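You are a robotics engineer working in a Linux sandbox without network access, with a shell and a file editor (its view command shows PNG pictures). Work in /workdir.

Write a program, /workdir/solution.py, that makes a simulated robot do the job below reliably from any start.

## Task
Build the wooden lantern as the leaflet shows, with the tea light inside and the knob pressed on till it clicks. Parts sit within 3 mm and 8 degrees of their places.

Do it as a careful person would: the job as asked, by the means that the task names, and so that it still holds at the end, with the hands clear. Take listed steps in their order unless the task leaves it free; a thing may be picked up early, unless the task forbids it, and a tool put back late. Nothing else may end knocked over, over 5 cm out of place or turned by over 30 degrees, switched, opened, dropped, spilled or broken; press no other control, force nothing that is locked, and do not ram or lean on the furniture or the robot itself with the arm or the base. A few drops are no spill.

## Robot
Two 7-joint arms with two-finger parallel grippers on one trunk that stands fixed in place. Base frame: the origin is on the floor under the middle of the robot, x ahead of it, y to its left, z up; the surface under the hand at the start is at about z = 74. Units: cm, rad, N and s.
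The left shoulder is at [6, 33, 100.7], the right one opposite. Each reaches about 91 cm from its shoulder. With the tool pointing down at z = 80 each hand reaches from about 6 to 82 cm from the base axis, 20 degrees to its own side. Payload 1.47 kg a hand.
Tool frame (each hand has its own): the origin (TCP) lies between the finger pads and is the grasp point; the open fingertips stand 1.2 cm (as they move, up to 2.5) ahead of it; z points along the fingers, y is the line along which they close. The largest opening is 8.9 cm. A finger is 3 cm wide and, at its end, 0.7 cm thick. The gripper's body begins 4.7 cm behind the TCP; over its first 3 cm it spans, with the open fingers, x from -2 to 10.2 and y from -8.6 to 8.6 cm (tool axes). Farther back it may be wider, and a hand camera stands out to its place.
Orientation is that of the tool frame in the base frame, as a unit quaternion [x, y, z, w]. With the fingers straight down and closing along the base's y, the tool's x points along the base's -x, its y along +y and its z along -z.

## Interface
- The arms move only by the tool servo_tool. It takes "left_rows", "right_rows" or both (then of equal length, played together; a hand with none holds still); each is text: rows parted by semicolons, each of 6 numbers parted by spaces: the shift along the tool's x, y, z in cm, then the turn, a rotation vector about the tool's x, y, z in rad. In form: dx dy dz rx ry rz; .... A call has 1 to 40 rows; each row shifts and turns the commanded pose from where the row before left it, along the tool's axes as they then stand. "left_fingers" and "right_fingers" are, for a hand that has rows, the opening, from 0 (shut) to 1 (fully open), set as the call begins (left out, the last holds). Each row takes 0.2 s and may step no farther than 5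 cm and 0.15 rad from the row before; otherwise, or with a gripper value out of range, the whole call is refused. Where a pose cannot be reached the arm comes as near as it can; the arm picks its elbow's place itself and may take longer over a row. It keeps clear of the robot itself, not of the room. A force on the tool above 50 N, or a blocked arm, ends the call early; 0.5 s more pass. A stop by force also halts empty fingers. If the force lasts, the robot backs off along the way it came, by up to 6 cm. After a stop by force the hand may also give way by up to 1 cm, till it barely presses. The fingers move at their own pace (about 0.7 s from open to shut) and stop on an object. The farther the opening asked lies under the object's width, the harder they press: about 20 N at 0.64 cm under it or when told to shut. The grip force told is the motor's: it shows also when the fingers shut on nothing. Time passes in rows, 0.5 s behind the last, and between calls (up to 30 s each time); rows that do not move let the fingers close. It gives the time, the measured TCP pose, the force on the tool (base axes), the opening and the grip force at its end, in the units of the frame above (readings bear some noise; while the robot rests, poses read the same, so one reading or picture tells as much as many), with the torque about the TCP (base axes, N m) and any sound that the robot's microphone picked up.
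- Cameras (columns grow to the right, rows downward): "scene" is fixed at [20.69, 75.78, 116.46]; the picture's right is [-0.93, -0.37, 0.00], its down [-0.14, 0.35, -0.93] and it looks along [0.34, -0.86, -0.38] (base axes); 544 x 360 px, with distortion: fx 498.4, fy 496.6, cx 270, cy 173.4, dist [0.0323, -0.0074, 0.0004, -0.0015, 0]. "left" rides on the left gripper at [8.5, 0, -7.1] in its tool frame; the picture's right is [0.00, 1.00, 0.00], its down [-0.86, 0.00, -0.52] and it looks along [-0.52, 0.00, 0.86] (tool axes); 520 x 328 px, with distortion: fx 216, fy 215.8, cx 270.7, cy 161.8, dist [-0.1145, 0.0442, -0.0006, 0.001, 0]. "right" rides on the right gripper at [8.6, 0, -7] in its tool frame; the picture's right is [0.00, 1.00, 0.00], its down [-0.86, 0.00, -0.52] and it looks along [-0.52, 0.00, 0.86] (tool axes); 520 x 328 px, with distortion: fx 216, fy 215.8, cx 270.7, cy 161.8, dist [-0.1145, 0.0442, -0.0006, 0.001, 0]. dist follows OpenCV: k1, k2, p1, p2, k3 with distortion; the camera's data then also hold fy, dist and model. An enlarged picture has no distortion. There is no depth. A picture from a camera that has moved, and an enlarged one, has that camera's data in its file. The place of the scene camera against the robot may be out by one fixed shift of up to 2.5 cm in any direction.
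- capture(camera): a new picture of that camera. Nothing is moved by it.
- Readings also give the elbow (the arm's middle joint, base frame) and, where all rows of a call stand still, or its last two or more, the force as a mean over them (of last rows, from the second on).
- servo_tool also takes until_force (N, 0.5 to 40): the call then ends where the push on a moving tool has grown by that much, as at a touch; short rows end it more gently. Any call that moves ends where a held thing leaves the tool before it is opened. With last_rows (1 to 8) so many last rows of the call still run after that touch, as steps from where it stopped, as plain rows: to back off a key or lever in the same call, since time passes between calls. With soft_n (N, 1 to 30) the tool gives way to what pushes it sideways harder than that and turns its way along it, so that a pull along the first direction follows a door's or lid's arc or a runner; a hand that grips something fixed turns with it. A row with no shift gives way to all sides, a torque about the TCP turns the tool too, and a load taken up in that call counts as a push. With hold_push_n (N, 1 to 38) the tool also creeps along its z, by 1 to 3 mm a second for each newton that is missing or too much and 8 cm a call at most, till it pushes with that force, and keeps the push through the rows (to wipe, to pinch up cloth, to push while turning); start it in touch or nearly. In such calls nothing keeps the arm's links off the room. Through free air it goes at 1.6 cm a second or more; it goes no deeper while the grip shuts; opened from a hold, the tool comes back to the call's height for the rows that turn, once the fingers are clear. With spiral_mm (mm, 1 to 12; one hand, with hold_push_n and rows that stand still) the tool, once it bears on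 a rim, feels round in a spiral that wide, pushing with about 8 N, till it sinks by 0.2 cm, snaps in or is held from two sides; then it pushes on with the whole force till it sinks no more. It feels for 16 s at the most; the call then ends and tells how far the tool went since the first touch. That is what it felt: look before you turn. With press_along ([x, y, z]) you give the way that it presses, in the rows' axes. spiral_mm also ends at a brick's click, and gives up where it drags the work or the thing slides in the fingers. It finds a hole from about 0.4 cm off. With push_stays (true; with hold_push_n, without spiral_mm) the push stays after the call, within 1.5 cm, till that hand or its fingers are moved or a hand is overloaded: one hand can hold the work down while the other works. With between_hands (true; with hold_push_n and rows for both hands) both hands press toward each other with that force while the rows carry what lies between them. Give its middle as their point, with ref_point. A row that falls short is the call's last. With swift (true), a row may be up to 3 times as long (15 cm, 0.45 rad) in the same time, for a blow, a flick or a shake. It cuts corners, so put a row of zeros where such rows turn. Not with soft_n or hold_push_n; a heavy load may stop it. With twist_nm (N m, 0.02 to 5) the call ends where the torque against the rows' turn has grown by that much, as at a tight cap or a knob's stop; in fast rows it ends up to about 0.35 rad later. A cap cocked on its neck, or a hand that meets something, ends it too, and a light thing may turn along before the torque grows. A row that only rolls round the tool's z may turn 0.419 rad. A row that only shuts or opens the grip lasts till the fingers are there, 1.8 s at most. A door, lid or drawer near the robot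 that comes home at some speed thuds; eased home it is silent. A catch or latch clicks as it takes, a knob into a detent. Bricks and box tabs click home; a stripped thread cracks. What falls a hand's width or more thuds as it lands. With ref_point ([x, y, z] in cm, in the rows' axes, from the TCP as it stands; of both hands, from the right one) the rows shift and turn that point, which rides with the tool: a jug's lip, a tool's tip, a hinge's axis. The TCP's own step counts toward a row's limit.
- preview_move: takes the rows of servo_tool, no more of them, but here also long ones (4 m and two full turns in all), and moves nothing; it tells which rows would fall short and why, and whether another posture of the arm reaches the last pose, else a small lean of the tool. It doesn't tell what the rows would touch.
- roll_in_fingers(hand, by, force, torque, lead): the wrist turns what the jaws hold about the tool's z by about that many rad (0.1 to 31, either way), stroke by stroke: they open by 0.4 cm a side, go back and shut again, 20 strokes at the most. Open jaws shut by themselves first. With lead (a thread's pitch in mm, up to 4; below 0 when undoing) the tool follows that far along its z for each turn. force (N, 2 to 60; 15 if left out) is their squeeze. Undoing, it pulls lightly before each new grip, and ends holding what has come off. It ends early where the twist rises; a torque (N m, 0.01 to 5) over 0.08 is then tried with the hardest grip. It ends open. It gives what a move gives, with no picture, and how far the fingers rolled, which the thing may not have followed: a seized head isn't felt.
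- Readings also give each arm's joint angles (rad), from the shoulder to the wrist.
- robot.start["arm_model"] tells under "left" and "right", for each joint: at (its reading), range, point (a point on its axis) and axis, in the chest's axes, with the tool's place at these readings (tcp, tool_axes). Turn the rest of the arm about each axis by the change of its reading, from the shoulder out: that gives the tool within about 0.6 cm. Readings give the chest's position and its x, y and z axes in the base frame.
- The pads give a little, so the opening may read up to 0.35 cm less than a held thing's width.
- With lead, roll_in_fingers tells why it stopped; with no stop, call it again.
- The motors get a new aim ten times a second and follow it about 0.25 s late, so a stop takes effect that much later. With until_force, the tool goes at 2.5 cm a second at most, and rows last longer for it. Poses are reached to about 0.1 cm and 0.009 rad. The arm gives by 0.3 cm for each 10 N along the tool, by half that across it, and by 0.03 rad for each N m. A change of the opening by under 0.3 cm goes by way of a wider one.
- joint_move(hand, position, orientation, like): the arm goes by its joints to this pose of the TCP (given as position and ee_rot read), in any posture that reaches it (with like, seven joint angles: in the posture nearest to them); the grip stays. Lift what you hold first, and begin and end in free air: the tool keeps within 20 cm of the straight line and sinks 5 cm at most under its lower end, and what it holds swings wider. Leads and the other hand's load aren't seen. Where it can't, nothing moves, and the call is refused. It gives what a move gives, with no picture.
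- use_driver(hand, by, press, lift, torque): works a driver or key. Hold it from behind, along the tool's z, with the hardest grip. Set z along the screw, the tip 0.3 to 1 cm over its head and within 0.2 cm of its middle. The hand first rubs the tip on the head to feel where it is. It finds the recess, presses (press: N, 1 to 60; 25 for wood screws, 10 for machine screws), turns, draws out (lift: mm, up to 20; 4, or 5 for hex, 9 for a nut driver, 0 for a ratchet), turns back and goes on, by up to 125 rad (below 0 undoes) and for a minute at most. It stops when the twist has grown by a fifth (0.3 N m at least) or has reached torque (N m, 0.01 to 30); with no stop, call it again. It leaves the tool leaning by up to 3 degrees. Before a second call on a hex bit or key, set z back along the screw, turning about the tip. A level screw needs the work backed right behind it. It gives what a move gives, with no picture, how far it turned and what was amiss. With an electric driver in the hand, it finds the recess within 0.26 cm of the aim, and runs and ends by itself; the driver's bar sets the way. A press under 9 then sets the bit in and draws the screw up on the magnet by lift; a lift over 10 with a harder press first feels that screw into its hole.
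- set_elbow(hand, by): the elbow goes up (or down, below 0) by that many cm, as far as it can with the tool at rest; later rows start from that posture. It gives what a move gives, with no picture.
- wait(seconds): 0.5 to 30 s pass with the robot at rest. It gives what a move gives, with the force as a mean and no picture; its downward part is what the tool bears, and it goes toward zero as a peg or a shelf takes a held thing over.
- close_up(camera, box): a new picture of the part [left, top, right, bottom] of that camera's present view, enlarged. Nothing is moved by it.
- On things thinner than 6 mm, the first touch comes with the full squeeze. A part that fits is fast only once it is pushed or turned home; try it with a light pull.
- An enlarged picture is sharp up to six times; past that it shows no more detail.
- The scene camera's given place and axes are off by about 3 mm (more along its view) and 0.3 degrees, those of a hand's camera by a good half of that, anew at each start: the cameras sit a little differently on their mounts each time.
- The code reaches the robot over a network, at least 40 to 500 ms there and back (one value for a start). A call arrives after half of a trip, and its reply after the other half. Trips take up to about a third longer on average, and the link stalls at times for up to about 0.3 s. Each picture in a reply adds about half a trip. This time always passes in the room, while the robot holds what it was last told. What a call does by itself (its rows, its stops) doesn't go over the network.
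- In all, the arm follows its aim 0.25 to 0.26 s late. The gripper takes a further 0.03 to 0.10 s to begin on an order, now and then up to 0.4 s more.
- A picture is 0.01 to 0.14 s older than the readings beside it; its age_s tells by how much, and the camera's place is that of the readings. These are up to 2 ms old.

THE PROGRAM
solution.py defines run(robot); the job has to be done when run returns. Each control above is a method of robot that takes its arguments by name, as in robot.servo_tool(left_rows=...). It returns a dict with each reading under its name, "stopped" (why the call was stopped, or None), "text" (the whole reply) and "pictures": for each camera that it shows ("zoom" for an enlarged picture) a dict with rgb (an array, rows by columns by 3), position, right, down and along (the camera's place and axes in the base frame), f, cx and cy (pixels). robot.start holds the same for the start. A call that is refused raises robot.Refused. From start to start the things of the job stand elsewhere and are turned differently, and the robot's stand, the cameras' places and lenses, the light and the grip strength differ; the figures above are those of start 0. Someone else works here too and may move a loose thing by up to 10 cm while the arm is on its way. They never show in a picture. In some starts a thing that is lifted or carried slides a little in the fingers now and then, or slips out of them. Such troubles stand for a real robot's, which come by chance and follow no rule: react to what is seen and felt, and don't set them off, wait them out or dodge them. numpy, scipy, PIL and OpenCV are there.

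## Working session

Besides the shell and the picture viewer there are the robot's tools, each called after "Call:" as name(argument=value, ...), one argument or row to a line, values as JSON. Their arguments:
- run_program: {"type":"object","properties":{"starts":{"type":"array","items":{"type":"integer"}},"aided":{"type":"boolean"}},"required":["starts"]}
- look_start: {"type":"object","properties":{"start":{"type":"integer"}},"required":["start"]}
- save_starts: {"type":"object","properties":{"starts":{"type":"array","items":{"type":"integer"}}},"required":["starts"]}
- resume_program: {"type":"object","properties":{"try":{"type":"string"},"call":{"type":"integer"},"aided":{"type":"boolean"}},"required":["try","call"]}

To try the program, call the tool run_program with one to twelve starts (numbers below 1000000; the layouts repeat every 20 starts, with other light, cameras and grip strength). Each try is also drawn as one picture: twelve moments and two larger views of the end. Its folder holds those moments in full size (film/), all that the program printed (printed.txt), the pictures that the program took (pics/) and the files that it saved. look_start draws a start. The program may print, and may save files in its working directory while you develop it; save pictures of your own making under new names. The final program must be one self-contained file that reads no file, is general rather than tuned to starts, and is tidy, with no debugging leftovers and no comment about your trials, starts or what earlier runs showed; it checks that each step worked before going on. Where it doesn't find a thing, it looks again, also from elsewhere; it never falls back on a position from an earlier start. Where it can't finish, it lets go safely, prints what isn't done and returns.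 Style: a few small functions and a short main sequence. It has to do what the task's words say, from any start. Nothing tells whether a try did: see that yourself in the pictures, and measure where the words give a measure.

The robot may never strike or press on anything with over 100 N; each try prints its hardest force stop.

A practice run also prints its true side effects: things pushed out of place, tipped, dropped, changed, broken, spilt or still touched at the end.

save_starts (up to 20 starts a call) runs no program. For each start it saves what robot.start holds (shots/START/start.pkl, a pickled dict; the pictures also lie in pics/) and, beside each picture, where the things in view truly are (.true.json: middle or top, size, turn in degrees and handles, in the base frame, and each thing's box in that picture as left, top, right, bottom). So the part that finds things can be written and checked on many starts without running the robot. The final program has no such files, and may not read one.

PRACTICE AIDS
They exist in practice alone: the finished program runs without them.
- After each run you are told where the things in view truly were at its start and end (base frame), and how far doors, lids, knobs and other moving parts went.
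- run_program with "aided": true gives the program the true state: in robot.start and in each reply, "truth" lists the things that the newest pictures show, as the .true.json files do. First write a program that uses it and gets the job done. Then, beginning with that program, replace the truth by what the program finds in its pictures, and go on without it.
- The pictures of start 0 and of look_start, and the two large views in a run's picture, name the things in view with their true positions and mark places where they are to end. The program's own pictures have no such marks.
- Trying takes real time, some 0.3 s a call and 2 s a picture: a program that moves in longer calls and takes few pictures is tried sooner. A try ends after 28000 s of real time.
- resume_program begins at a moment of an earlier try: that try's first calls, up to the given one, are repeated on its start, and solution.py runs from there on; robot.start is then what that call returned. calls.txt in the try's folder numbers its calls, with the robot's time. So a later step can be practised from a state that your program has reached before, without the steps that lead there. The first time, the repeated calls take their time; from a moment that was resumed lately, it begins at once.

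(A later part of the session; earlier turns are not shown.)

View /workdir/v/starts0.png

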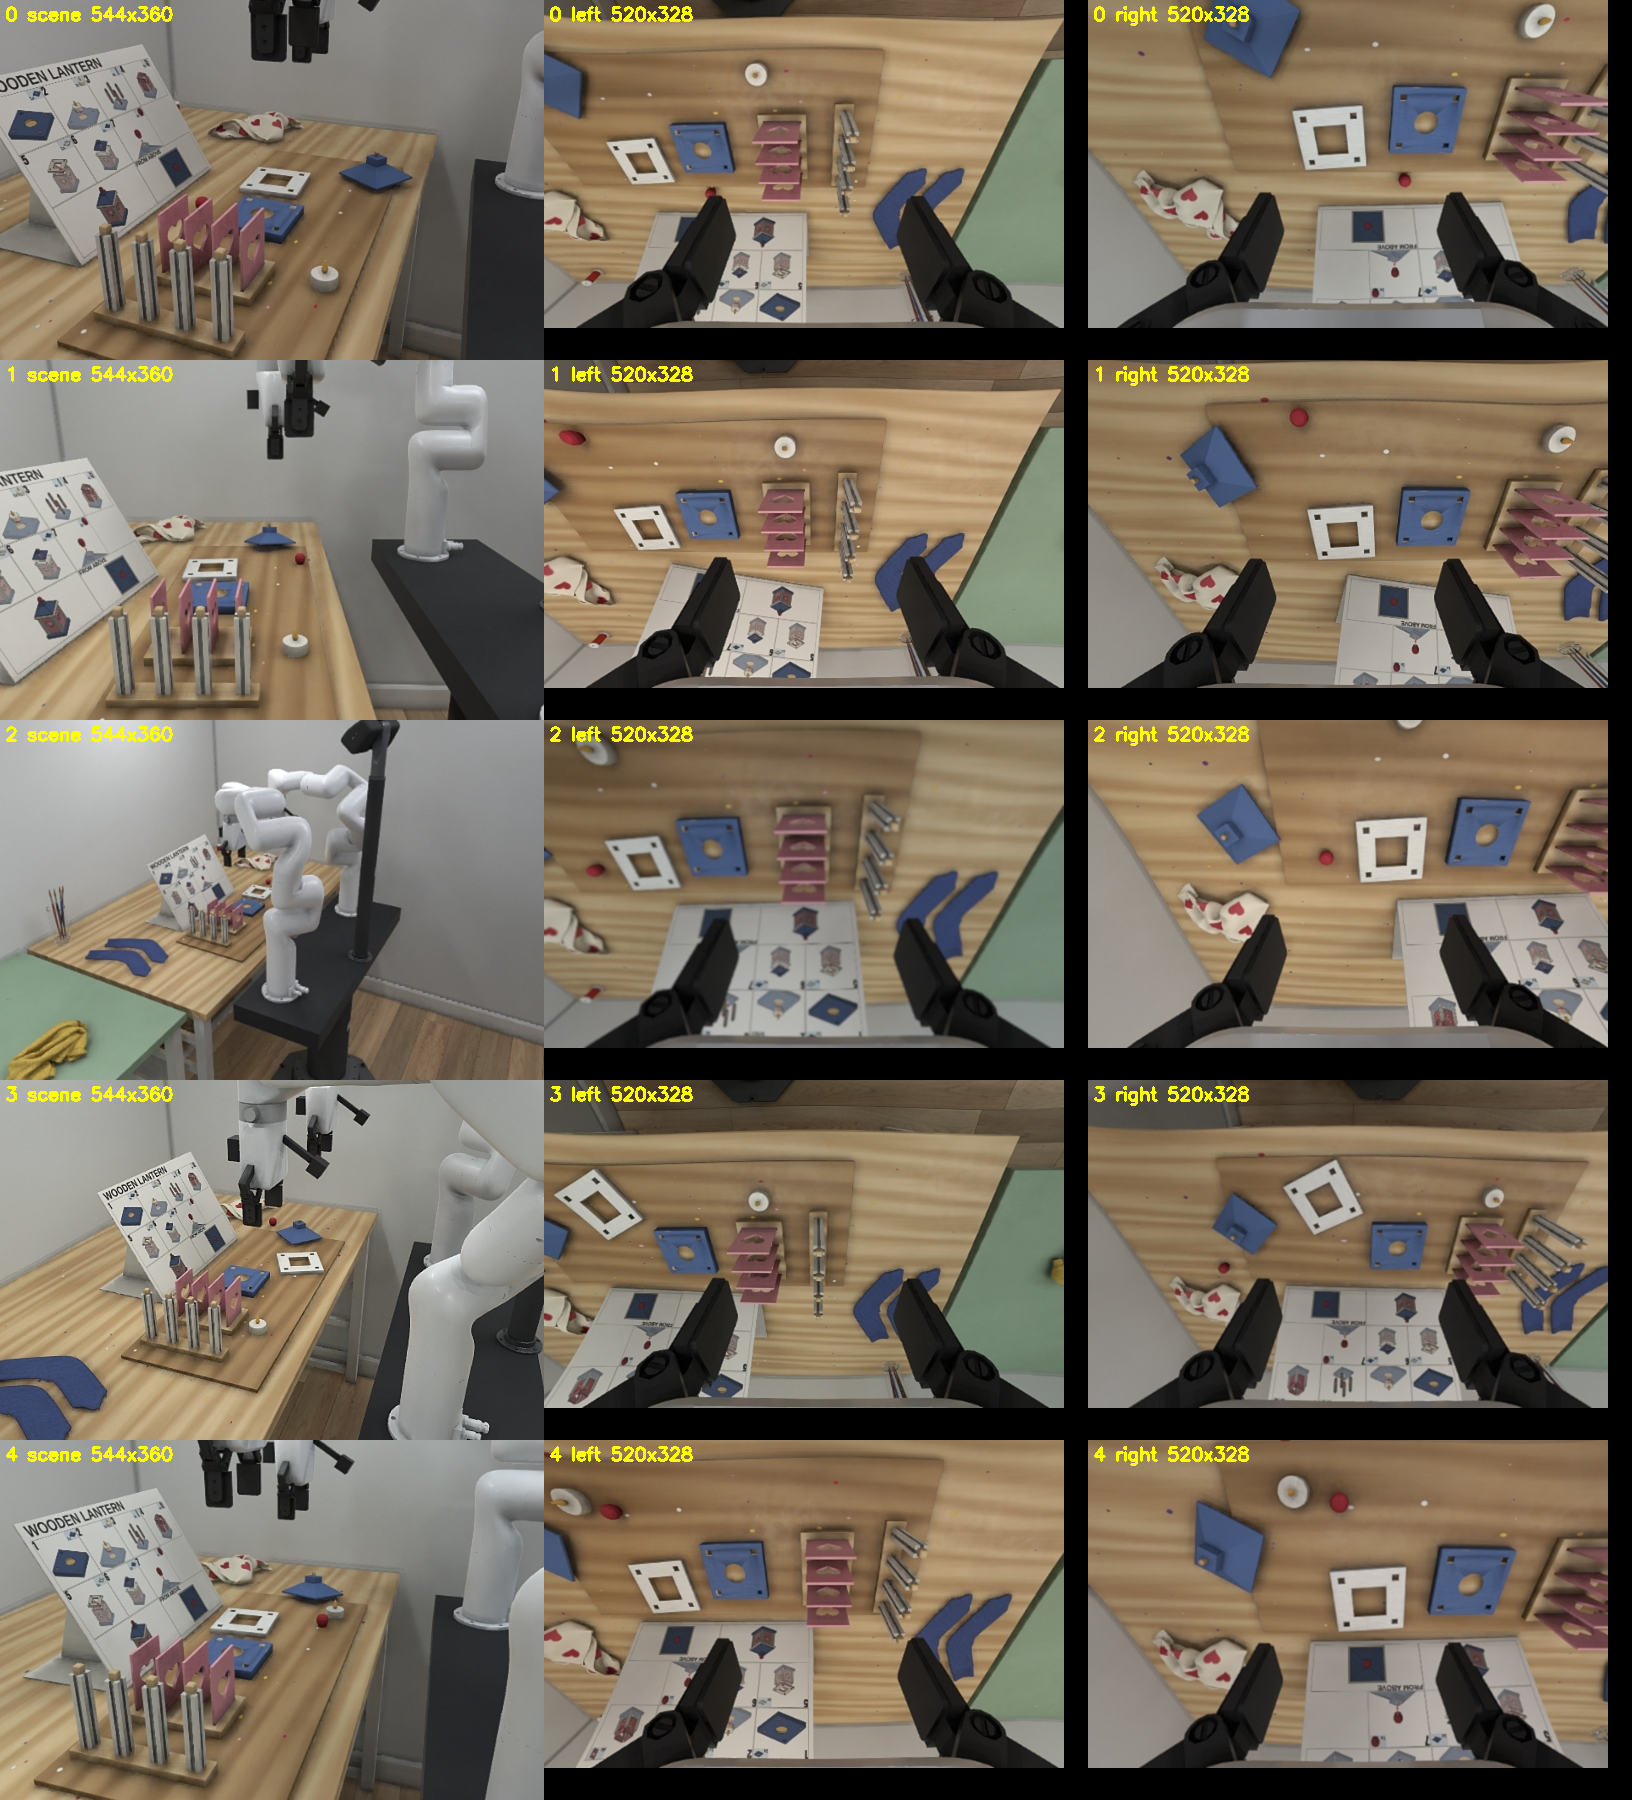

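View /workdir/v/starts1.png

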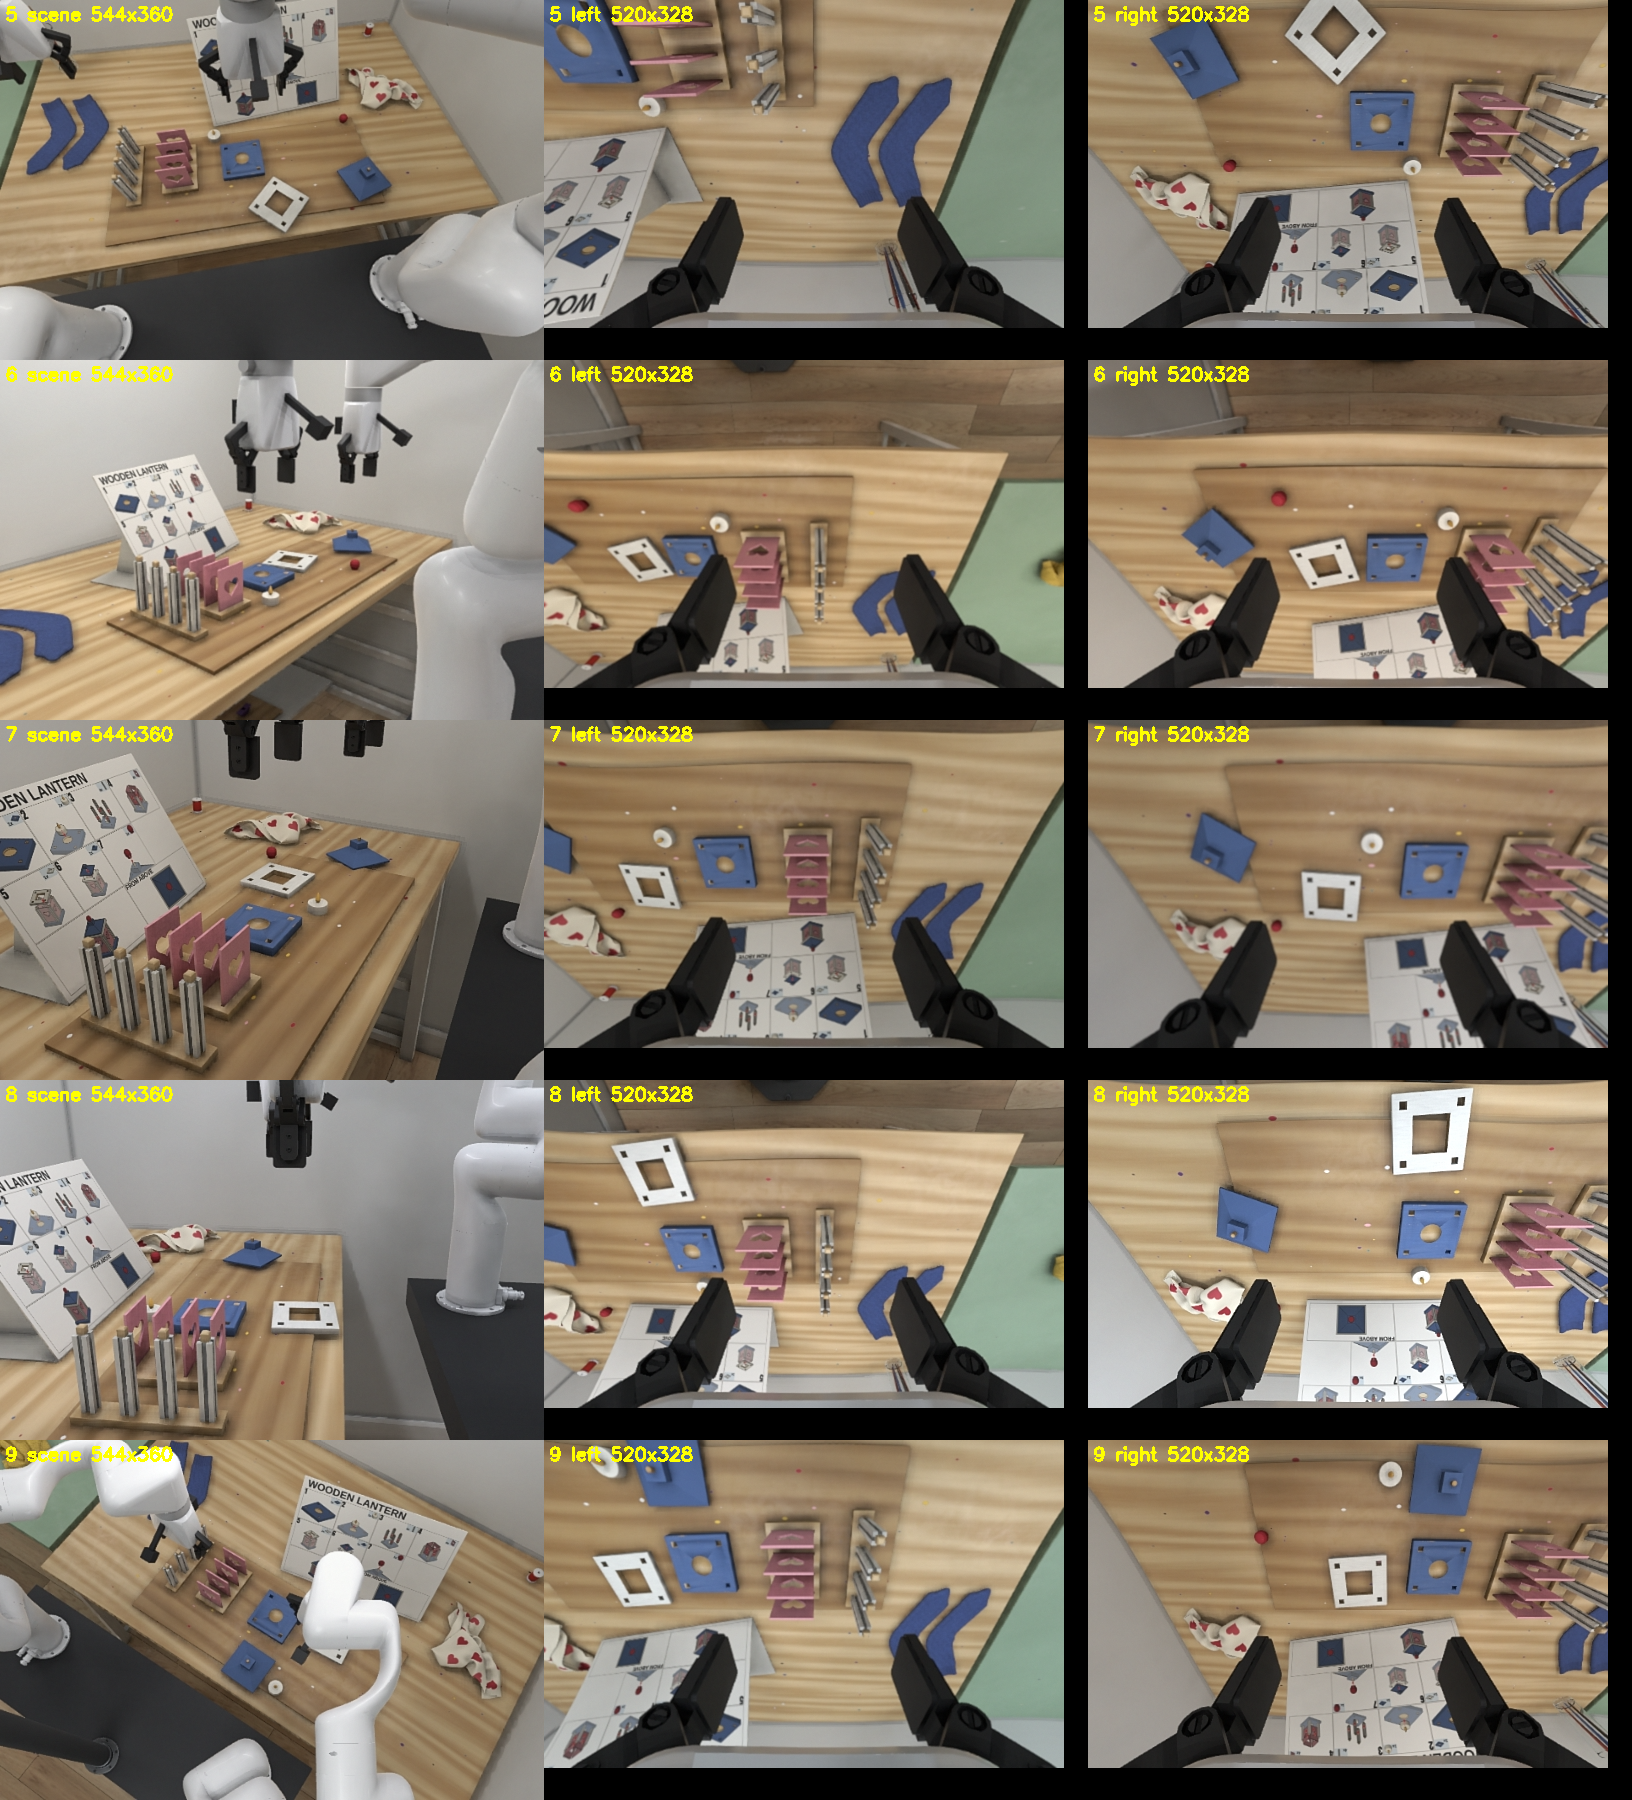

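```bash
cd /workdir; mkdir -p dev; cat > dev/lib0.py <<'E'
import numpy as np, cv2, pickle, time
from scipy.spatial.transform import Rotation as Rot

def down(yaw=0.0, pitch=0.0):
    """tool frame: fingers down, yaw about base z (deg); pitch>0 leans fingers toward -tool x (away from camera)"""
    R0 = np.array([[-1.,0,0],[0,1,0],[0,0,-1]])
    return Rot.from_euler('z', yaw, degrees=True).as_matrix() @ R0 @ Rot.from_euler('y', -pitch, degrees=True).as_matrix()

class Hand:
    def __init__(s, robot, side, st):
        s.robot, s.side, s.st = robot, side, st
    @property
    def p(s): return np.array(s.st['r'][s.side+'_position'])
    @property
    def R(s): return Rot.from_quat(s.st['r'][s.side+'_ee_rot']).as_matrix()
    @property
    def F(s): return np.array(s.st['r'][s.side+'_wrist_force'])
    @property
    def T(s): return np.array(s.st['r'][s.side+'_ft_torque'])
    @property
    def w(s): return s.st['r'][s.side+'_gripper_width']
    def rows(s, way, step=3.0, turn=0.12):
        p, R = s.p, s.R
        out = []
        for q, Q in way:
            q = np.array(q, float); Q = R if Q is None else Q
            rv = Rot.from_matrix(R.T @ Q).as_rotvec()
            n = max(1, int(np.ceil(max(np.linalg.norm(q-p)/step, np.linalg.norm(rv)/turn))))
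            for i in range(n):
                Ri = R @ Rot.from_rotvec(rv*i/n).as_matrix()
                out.append(np.r_[Ri.T @ (q-p)/n, rv/n])
            p, R = q, Q
        return out
    def send(s, rows, fingers=None, **kw):
        for i in range(0, len(rows), 40):
            a = {s.side+'_rows': ';'.join(' '.join('%.5f' % v for v in r) for r in rows[i:i+40])}
            if fingers is not None: a[s.side+'_fingers'] = float(np.clip(fingers/8.9,0,1))
            r = s.robot.servo_tool(**a, **kw)
            s.st['r'] = r
            if r['stopped']:
                print('   stopped:', r['stopped']); break
        return r
    def go(s, p, R=None, step=3.0, fingers=None, **kw):
        return s.send(s.rows([(p, R)], step), fingers, **kw)
    def by(s, d, step=3.0, **kw):
        return s.go(s.p+np.array(d), None, step, **kw)
    def grip(s, w, n=1):
        return s.send([np.zeros(6)]*n, w)
    def show(s, tag=''):
        r = s.st['r']
        print(tag, s.side, 't', r['time_s'], 'p', s.p, 'rv', np.round(np.degrees(Rot.from_matrix(s.R@down().T).as_rotvec()),2), 'F', s.F, 'T', s.T, 'w', s.w, 'gf', r[s.side+'_grip_force'], 'snd', r.get('sound'), 'stop', r['stopped'])

def cam_pose(campos, target, yaw=0.0):
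    """TCP pose so that the hand camera is at campos and looks at target; the camera is on side -x at yaw 0"""
    a = np.array(target,float)-np.array(campos,float); a/=np.linalg.norm(a)
    r = np.array([-np.sin(np.radians(yaw)), np.cos(np.radians(yaw)), 0]); r -= a*(a@r); r/=np.linalg.norm(r)
    d = np.cross(a, r)
    C = np.c_[r,d,a]
    Ct = np.c_[[0,1,0],[-0.855,0,-0.5185],[-0.5185,0,0.855]]
    R = C @ Ct.T
    R = Rot.from_matrix(R).as_matrix()
    return np.array(campos)-R@np.array([8.55,0,-7.05]), R

def project(pic, P):
    P = np.atleast_2d(P) - pic['position']
    x, y, z = P@pic['right'], P@pic['down'], P@pic['along']
    x, y = x/z, y/z
    if pic.get('dist') is not None:
        k1,k2,p1,p2,k3 = pic['dist']; r2=x*x+y*y; g=1+k1*r2+k2*r2*r2+k3*r2**3
        x, y = x*g+2*p1*x*y+p2*(r2+2*x*x), y*g+p1*(r2+2*y*y)+2*p2*x*y
    return np.c_[pic['f']*x+pic['cx'], pic.get('fy',pic['f'])*y+pic['cy']]

def zoom(robot, cam, pic, P, half):
    u,v = project(pic,P)[0]
    h,w = pic['rgb'].shape[:2]
    hw = half*w/h
    box=[int(max(0,u-hw)),int(max(0,v-half)),int(min(w,u+hw)),int(min(h,v+half))]
    return robot.close_up(camera=cam, box=box)

def save(name, pic):
    cv2.imwrite(name+'.png', pic['rgb'][:,:,::-1]); pickle.dump(pic, open(name+'.pkl','wb'))
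E
cat > dev/e1.py <<'E'
def run(robot):
    st={'r':robot.start}
    L,R=Hand(robot,'left',st),Hand(robot,'right',st)
    t=time.time()
    r=L.go([35,45,109]); print(r.keys()); print(r['text']); print(list(r['pictures']), time.time()-t)
    # leaflet
    p,Q=cam_pose([50,4.5,104],[79,4.5,87]); print(p)
    r=R.go(p,Q); R.show(); r=robot.capture(camera='right'); print(r['text']); pic=r['pictures']['right']; save('leaf',pic)
    r=robot.close_up(camera='right',box=[120,60,420,260]); print(r['text']); print({k:(v if k!='rgb' else v.shape) for k,v in r['pictures']['zoom'].items()})
    save('leaf_z',r['pictures']['zoom'])
    for i,b in enumerate([[130,60,280,160],[260,60,410,160],[130,150,280,250],[260,150,410,250]]):
        save(f'leaf_z{i}',robot.close_up(camera='right',box=b)['pictures']['zoom'])
    for name,P in [('base',[50,3.5,76.7]),('frame',[53.5,-12.5,76]),('roof',[35.5,-22.9,78]),('tea',[35,17.1,77]),('knob',[62.7,1.5,76])]:
        P=np.array(P)
        p,Q=cam_pose(P+[-5,0,22],P)
        R.go(p,Q); R.show(name)
        t=time.time()
        pic=robot.capture(camera='right')['pictures']['right']; save(name,pic)
        save(name+'_z',zoom(robot,'right',pic,P,75 if name in('base','frame','roof') else 28)['pictures']['zoom'])
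        print(time.time()-t)
    R.go([40,-25,105],down())
    for name,P,c in [('post',[42.5,33,87],[-1,0,16]),('post2',[47.5,33,87],[-1,0,16]),('post3',[52.5,33,87],[-1,0,16]),('post4',[57.5,33,87],[-1,0,16]),('postside',[42.5,33,81],[-16,0,14]),('panel',[44,21,80],[-16,0,16])]:
        P=np.array(P)
        p,Q=cam_pose(P+c,P)
        L.go(p,Q); L.show(name)
        pic=robot.capture(camera='left')['pictures']['left']; save(name,pic)
        save(name+'_z',zoom(robot,'left',pic,P,70 if name in('postside','panel') else 28)['pictures']['zoom'])
E
cat dev/lib0.py dev/e1.py > solution.py
```

```text
(no output)
```

Call:
run_program(
  starts=[0],
  aided=true,
)

```text
start 0: the program ran to its end; ended at 33 s after 42 calls; force stops 0; side effects: none; picture: runs/002_start0/film.png
truly, at the start (base frame, cm): battery tea light middle [35.0, 17.1, 76.8], turned 10.0 degrees; lantern post middle [42.5, 33.0, 81.3], turned -90.0 degrees; lantern post middle [47.5, 33.0, 81.3], turned -90.0 degrees; lantern post middle [52.5, 33.0, 81.3], turned -90.0 degrees; lantern post middle [57.5, 33.0, 81.3], turned -90.0 degrees; lantern panel middle [44.0, 21.0, 80.1], turned -90.0 degrees; lantern panel middle [48.0, 21.0, 80.1], turned -90.0 degrees; lantern panel middle [52.0, 21.0, 80.1], turned -90.0 degrees; lantern panel middle [56.0, 21.0, 80.1], turned -90.0 degrees; lantern frame middle [53.5, -12.5, 75.5], turned -86.0 degrees; lantern roof middle [35.5, -22.9, 78.0], turned 57.0 degrees; lantern knob middle [62.7, 1.5, 75.3], turned -126.0 degrees; lantern base middle [50.0, 3.5, 75.8], turned -90.0 degrees; lantern project board middle [46.0, 3.5, 75.1], turned -90.0 degrees; lantern leaflet middle [79.7, 4.5, 87.3], turned -89.0 degrees
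truly, at the end (base frame, cm): battery tea light middle [35.0, 17.1, 76.8], turned 10.0 degrees; lantern post middle [42.5, 33.0, 81.3], turned -90.0 degrees; lantern post middle [47.5, 33.0, 81.3], turned -90.0 degrees; lantern post middle [52.5, 33.0, 81.3], turned -90.0 degrees; lantern post middle [57.5, 33.0, 81.3], turned -90.0 degrees; lantern panel middle [44.0, 21.0, 80.1], turned -90.0 degrees; lantern panel middle [48.0, 21.0, 80.1], turned -90.0 degrees; lantern panel middle [52.0, 21.0, 80.1], turned -90.0 degrees; lantern panel middle [56.0, 21.0, 80.1], turned -90.0 degrees; lantern frame middle [53.5, -12.5, 75.5], turned -86.0 degrees; lantern roof middle [35.5, -22.9, 78.0], turned 57.0 degrees; lantern knob middle [62.7, 1.5, 75.3], turned -126.0 degrees; lantern project board middle [46.0, 3.5, 75.1], turned -90.0 degrees; lantern base middle [50.0, 3.5, 75.8], turned -90.0 degrees
rist_force: [-0.5, 0.9, -0.2]
right_ft_torque: [0.0, 0.03, 0.03]
right_gripper_width: 8.89
right_grip_force: 0.1
right_joint angles: [0.497, -0.028, 0.07, 1.894, 0.002, 1.274, -2.574]
right_elbow: [9.75, -30.81, 130.16]
left joints allow a turn about the tool's z of: [1.047, -6.283]
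chest position: [0.02, -0.0, 100.71]
chest axes: [[1.0, 0.0, -0.0001], [0.0, 1.0, 0.0001], [0.0001, -0.0001, 1.0]]
[] 1.4380149841308594
[ 60.8736568    4.5        101.86257447]
 right t 3.8 p [ 60.92   4.6  101.93] rv [ -0.12 -28.24   0.23] F [-0.1  0.5  0.3] T [ 0.01  0.   -0.01] w 8.89 gf 0.1 snd None stop None
taken
1.53 times; it has an f, cx and cy of its own
{'position': array([ 49.94,   4.53, 104.08]), 'right': array([-0.0039,  1.    , -0.0026]), 'down': array([0.5075, 0.0042, 0.8616]), 'along': array([ 0.8616,  0.0021, -0.5075]), 'f': 330.3, 'cx': 261.8, 'cy': 166.3, 'age_s': 0.022, 'rgb': (327, 520, 3)}
base right t 6.8 p [50.84  3.47 89.44] rv [ 0.35 18.42 -0.23] F [-0.5 -0.3  0.2] T [0.02 0.   0.  ] w 8.89 gf 0.1 snd None stop None
1.8548731803894043
frame right t 8.9 p [ 54.32 -12.23  88.6 ] rv [ 0.12 18.06 -0.12] F [-0.4  0.8 -0.1] T [-0.03  0.   -0.03] w 8.89 gf 0.0 snd None stop None
1.4205570220947266
roof right t 11.3 p [ 36.59 -23.2   90.7 ] rv [-0.23 18.42  0.35] F [0.3 0.5 0.7] T [-0.03  0.02  0.01] w 8.89 gf 0.2 snd None stop None
1.450831413269043
tea right t 15.2 p [36.05 17.27 89.59] rv [-0.12 18.76 -0.12] F [ 0.  -0.1 -0.2] T [-0.01  0.   -0.01] w 8.89 gf 0.1 snd None stop None
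1.7140917778015137
knob right t 18.3 p [58.84  3.54 88.75] rv [ 0.35 18.3   0.  ] F [ 0.  -0.3 -0.2] T [ 0.02  0.   -0.02] w 8.89 gf 0.0 snd None stop None
1.3811147212982178
post left t 24.6 p [45.9  32.97 92.73] rv [-0.12 27.77  0.23] F [-1.3 -0.4  0. ] T [ 0.   -0.03  0.  ] w 8.9 gf 0.1 snd None stop None
post2 left t 25.9 p [50.82 32.8  92.77] rv [ 0.   27.77 -0.35] F [-0.2  0.1 -0.3] T [-0.03 -0.01 -0.01] w 8.9 gf 0.1 snd None stop None
post3 left t 27.3 p [56.08 32.97 92.77] rv [ 0.   27.66  0.23] F [ 0.   0.1 -0.2] T [-0.01  0.   -0.02] w 8.9 gf 0.0 snd None stop None
post4 left t 28.6 p [60.68 33.16 92.83] rv [-0.12 27.66 -0.12] F [ 1.  -0.5 -0.3] T [0.02 0.01 0.01] w 8.9 gf 0.0 snd None stop None
postside left t 31.1 p [36.7  33.14 90.65] rv [  0.35 -17.95   0.12] F [-0.5  0.3  0.2] T [ 0.   -0.04  0.  ] w 8.9 gf 0.0 snd None stop None
panel left t 32.9 p [37.71 20.76 91.22] rv [  0.   -13.44  -0.34] F [ 0.3  0.2 -0.3] T [0.04 0.   0.01] w 8.9 gf 0.1 snd None stop None
```

```bash
cd /workdir; ls runs/002_start0 runs/002_start0/*/ | head -80; head -40 runs/002_start0/printed.txt; cat > dev/mont.py <<'E'
import sys, cv2, numpy as np
def mont(out, files, cols=2, scale=1.0, rot=False):
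    ims=[cv2.imread(f) if isinstance(f,str) else f for f in files]
    if rot: ims=[i[::-1,::-1].copy() for i in ims]
    if scale!=1: ims=[cv2.resize(i,None,fx=scale,fy=scale,interpolation=cv2.INTER_CUBIC if scale>1 else cv2.INTER_AREA) for i in ims]
    h=max(i.shape[0] for i in ims); w=max(i.shape[1] for i in ims)
    rows=(len(ims)+cols-1)//cols
    o=np.zeros((rows*h,cols*w,3),np.uint8)
    for k,i in enumerate(ims): o[k//cols*h:k//cols*h+i.shape[0],k%cols*w:k%cols*w+i.shape[1]]=i
    cv2.imwrite(out,o)
if __name__=='__main__':
    a=sys.argv
    mont(a[1],a[5:],int(a[2]),float(a[3]),a[4]=='r')
E
d=runs/002_start0; python3 dev/mont.py v/a.png 2 1.5 r $d/leaf_z3.png $d/leaf_z2.png $d/leaf_z1.png $d/leaf_z0.png; python3 dev/mont.py v/b.png 3 1 n $d/{base,frame,roof,tea,knob,post,post2,post3,post4,postside,panel}_z.png $d/leaf.png
```

```text
runs/002_start0:
base.pkl
base.png
base_z.pkl
base_z.png
calls.txt
film
film.png
frame.pkl
frame.png
frame_z.pkl
frame_z.png
knob.pkl
knob.png
knob_z.pkl
knob_z.png
leaf.pkl
leaf.png
leaf_z.pkl
leaf_z.png
leaf_z0.pkl
leaf_z0.png
leaf_z1.pkl
leaf_z1.png
leaf_z2.pkl
leaf_z2.png
leaf_z3.pkl
leaf_z3.png
panel.pkl
panel.png
panel_z.pkl
panel_z.png
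pics
post.pkl
post.png
post2.pkl
post2.png
post2_z.pkl
post2_z.png
post3.pkl
post3.png
post3_z.pkl
post3_z.png
post4.pkl
post4.png
post4_z.pkl
post4_z.png
post_z.pkl
post_z.png
postside.pkl
postside.png
postside_z.pkl
postside_z.png
printed.txt
roof.pkl
roof.png
roof_z.pkl
roof_z.png
solution.py
tea.pkl
tea.png
tea_z.pkl
tea_z.png

runs/002_start0/film/:
00_0s.png
01_7s.png
02_7s.png
03_15s.png
04_15s.png
05_22s.png
06_22s.png
07_27s.png
08_27s.png
09_33s.png
10_33s.png
11_33s.png

runs/002_start0/pics/:
000_left.json
dict_keys(['stopped', 'text', 'time_s', 'left_position', 'left_ee_rot', 'left_wrist_force', 'left_ft_torque', 'left_gripper_width', 'left_grip_force', 'left_joint angles', 'left_elbow', 'right_position', 'right_ee_rot', 'right_wrist_force', 'right_ft_torque', 'right_gripper_width', 'right_grip_force', 'right_joint angles', 'right_elbow', "left joints allow a turn about the tool's z of", 'chest position', 'chest axes', 'truth', 'pictures'])
time_s: 1.8
left_position: [34.9, 45.03, 109.11]
left_ee_rot: [0.0, 1.0, -0.002, 0.0]
left_wrist_force: [0.3, -0.5, -0.8]
left_ft_torque: [0.01, 0.0, 0.0]
left_gripper_width: 8.9
left_grip_force: 0.0
left_joint angles: [0.944, -0.986, -0.747, 2.136, -0.616, 1.791, -2.824]
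left_elbow: [-4.37, 53.03, 120.05]
right_position: [45.68, -7.65, 102.87]
right_ee_rot: [0.0, 1.0, 0.0, 0.0]
right_wrist_force: [-0.5, 0.9, -0.2]
right_ft_torque: [0.0, 0.03, 0.03]
right_gripper_width: 8.89
right_grip_force: 0.1
right_joint angles: [0.497, -0.028, 0.07, 1.894, 0.002, 1.274, -2.574]
right_elbow: [9.75, -30.81, 130.16]
left joints allow a turn about the tool's z of: [1.047, -6.283]
chest position: [0.02, -0.0, 100.71]
chest axes: [[1.0, 0.0, -0.0001], [0.0, 1.0, 0.0001], [0.0001, -0.0001, 1.0]]
[] 1.4380149841308594
[ 60.8736568    4.5        101.86257447]
 right t 3.8 p [ 60.92   4.6  101.93] rv [ -0.12 -28.24   0.23] F [-0.1  0.5  0.3] T [ 0.01  0.   -0.01] w 8.89 gf 0.1 snd None stop None
taken
1.53 times; it has an f, cx and cy of its own
{'position': array([ 49.94,   4.53, 104.08]), 'right': array([-0.0039,  1.    , -0.0026]), 'down': array([0.5075, 0.0042, 0.8616]), 'along': array([ 0.8616,  0.0021, -0.5075]), 'f': 330.3, 'cx': 261.8, 'cy': 166.3, 'age_s': 0.022, 'rgb': (327, 520, 3)}
base right t 6.8 p [50.84  3.47 89.44] rv [ 0.35 18.42 -0.23] F [-0.5 -0.3  0.2] T [0.02 0.   0.  ] w 8.89 gf 0.1 snd None stop None
1.8548731803894043
frame right t 8.9 p [ 54.32 -12.23  88.6 ] rv [ 0.12 18.06 -0.12] F [-0.4  0.8 -0.1] T [-0.03  0.   -0.03] w 8.89 gf 0.0 snd None stop None
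1.4205570220947266
roof right t 11.3 p [ 36.59 -23.2   90.7 ] rv [-0.23 18.42  0.35] F [0.3 0.5 0.7] T [-0.03  0.02  0.01] w 8.89 gf 0.2 snd None stop None
1.450831413269043
tea right t 15.2 p [36.05 17.27 89.59] rv [-0.12 18.76 -0.12] F [ 0.  -0.1 -0.2] T [-0.01  0.   -0.01] w 8.89 gf 0.1 snd None stop None
1.7140917778015137
knob right t 18.3 p [58.84  3.54 88.75] rv [ 0.35 18.3   0.  ] F [ 0.  -0.3 -0.2] T [ 0.02  0.   -0.02] w 8.89 gf 0.0 snd None stop None
1.3811147212982178
post left t 24.6 p [45.9  32.97 92.73] rv [-0.12 27.77  0.23] F [-1.3 -0.4  0. ] T [ 0.   -0.03  0.  ] w 8.9 gf 0.1 snd None stop None
post2 left t 25.9 p [50.82 32.8  92.77] rv [ 0.   27.77 -0.35] F [-0.2  0.1 -0.3] T [-0.03 -0.01 -0.01] w 8.9 gf 0.1 snd None stop None
post3 left t 27.3 p [56.08 32.97 92.77] rv [ 0.   27.66  0.23] F [ 0.   0.1 -0.2] T [-0.01  0.   -0.02] w 8.9 gf 0.0 snd None stop None
```

View /workdir/v/a.png

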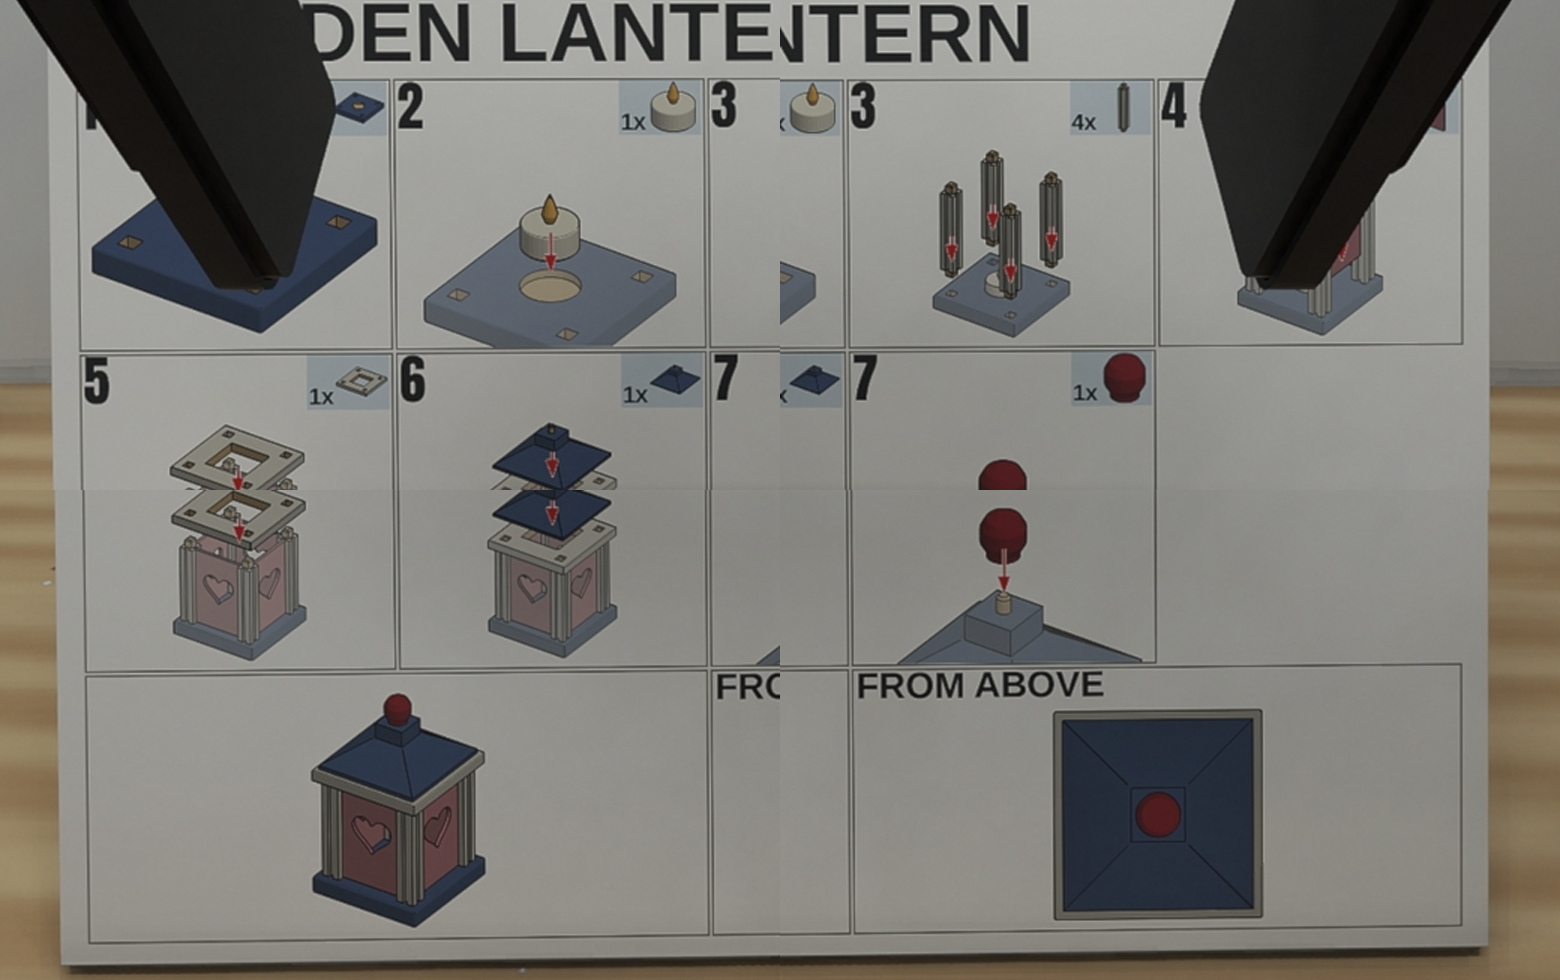

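View /workdir/v/b.png

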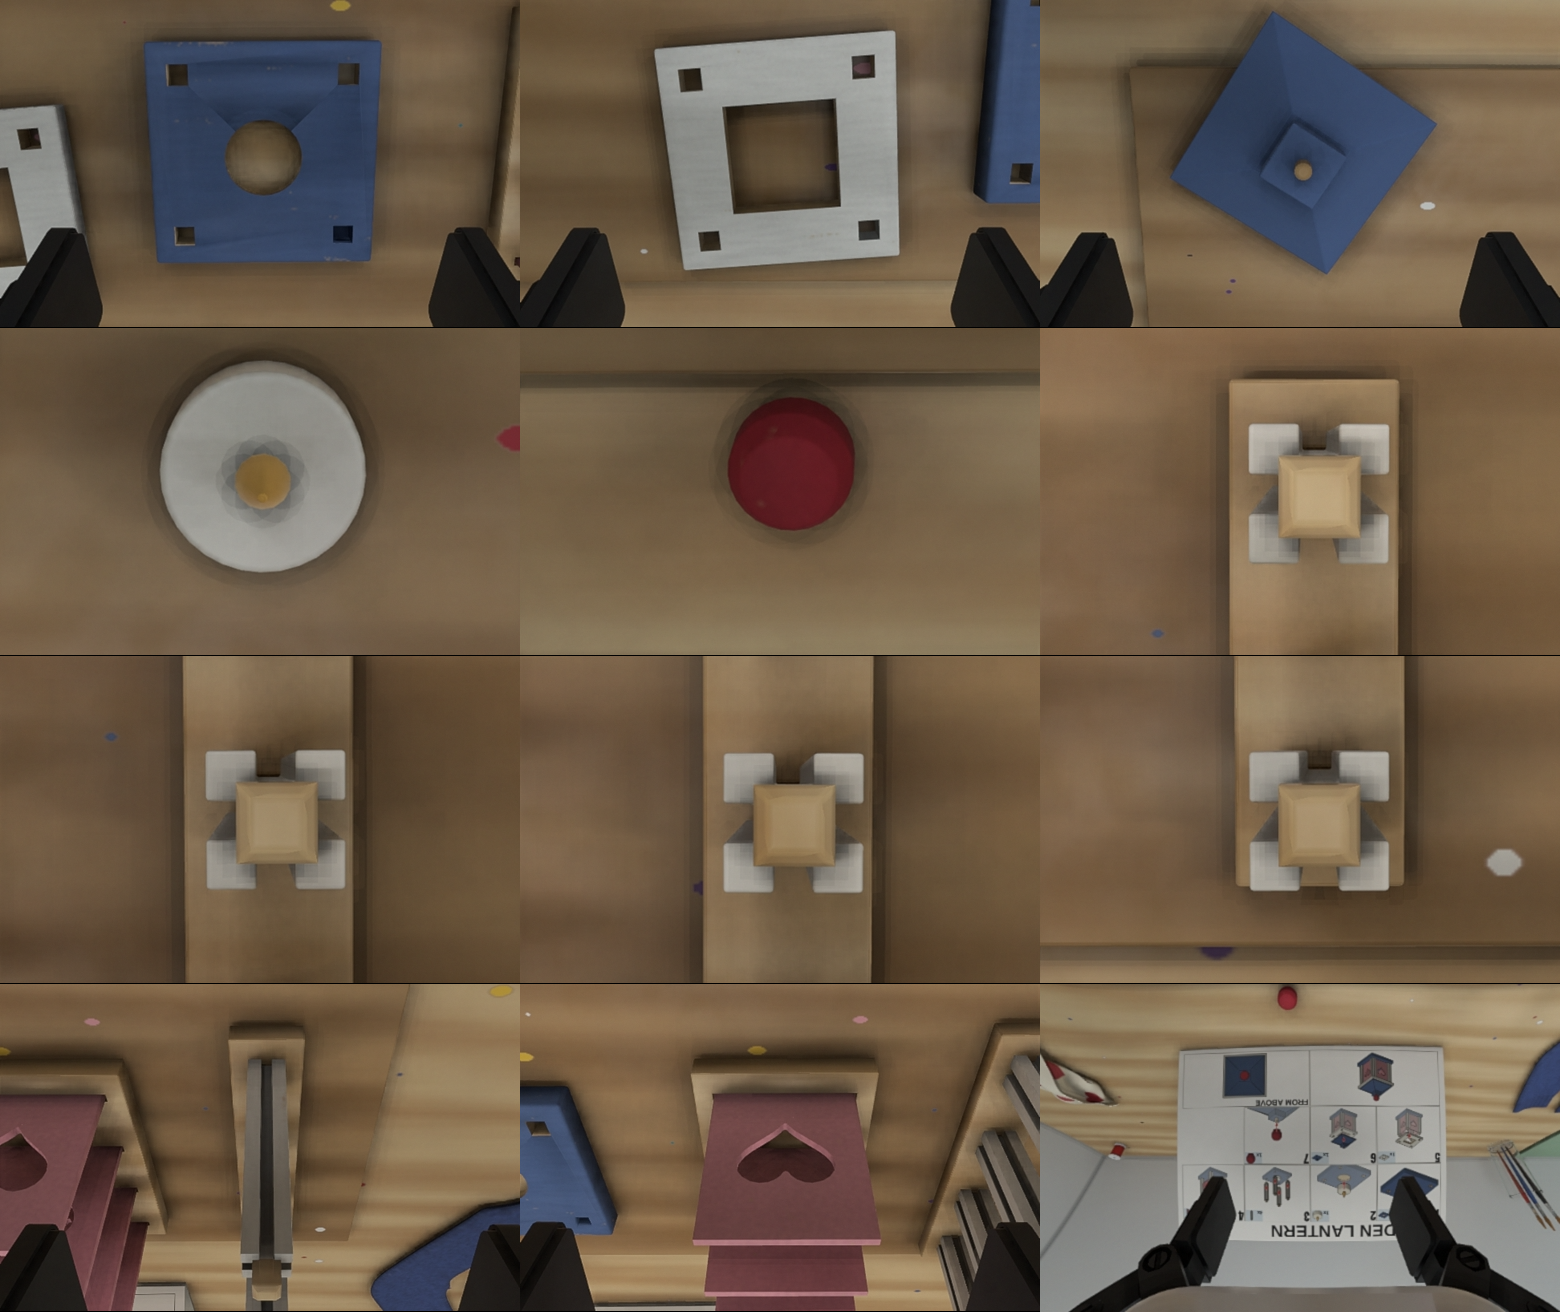

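```bash
cd /workdir; cat > dev/ortho.py <<'E'
import numpy as np, cv2, pickle, sys
sys.path.insert(0,'/workdir/dev')
from lib0 import project
def ortho(pic, c, half, ppc, yaw=0, U=None, V=None, grid=1.0):
    n=int(2*half*ppc); a=(np.arange(n)+0.5)/ppc-half
    cs,sn=np.cos(np.radians(yaw)),np.sin(np.radians(yaw))
    if U is None: U=np.array([-sn,cs,0]); V=np.array([cs,sn,0])
    P=np.array(c)[None,None]+a[None,:,None]*np.array(U)+a[:,None,None]*np.array(V)
    uv=project(pic,P.reshape(-1,3)).reshape(n,n,2).astype(np.float32)
    im=cv2.remap(np.ascontiguousarray(pic['rgb'][:,:,::-1]),uv[...,0],uv[...,1],cv2.INTER_CUBIC)
    if grid:
        o=im.copy()
        for g in np.arange(-np.floor(half/grid)*grid,half,grid):
            k=int(round((g+half)*ppc-0.5)); col=(0,255,255) if abs(g)<1e-6 else (0,255,0)
            cv2.line(o,(k,0),(k,n),col,1); cv2.line(o,(0,k),(n,k),col,1)
        im=cv2.addWeighted(im,0.75,o,0.25,0)
    return im
def L(f): return pickle.load(open(f,'rb'))
E
python3 - <<'E'
import sys; sys.path.insert(0,'dev')
from ortho import *; from mont import mont
d='runs/002_start0/'
ims=[ortho(L(d+'base_z.pkl'),[50,3.5,76.7],6.5,50), ortho(L(d+'frame_z.pkl'),[53.5,-12.5,76.1],6.5,50,yaw=4), ortho(L(d+'post2_z.pkl'),[47.5,33,86.7],1.3,250,grid=0.1), ortho(L(d+'post2_z.pkl'),[47.5,33,87.5],1.3,250,grid=0.1)]
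mont('v/a.png',ims,2)
E
```

```text
(no output)
```

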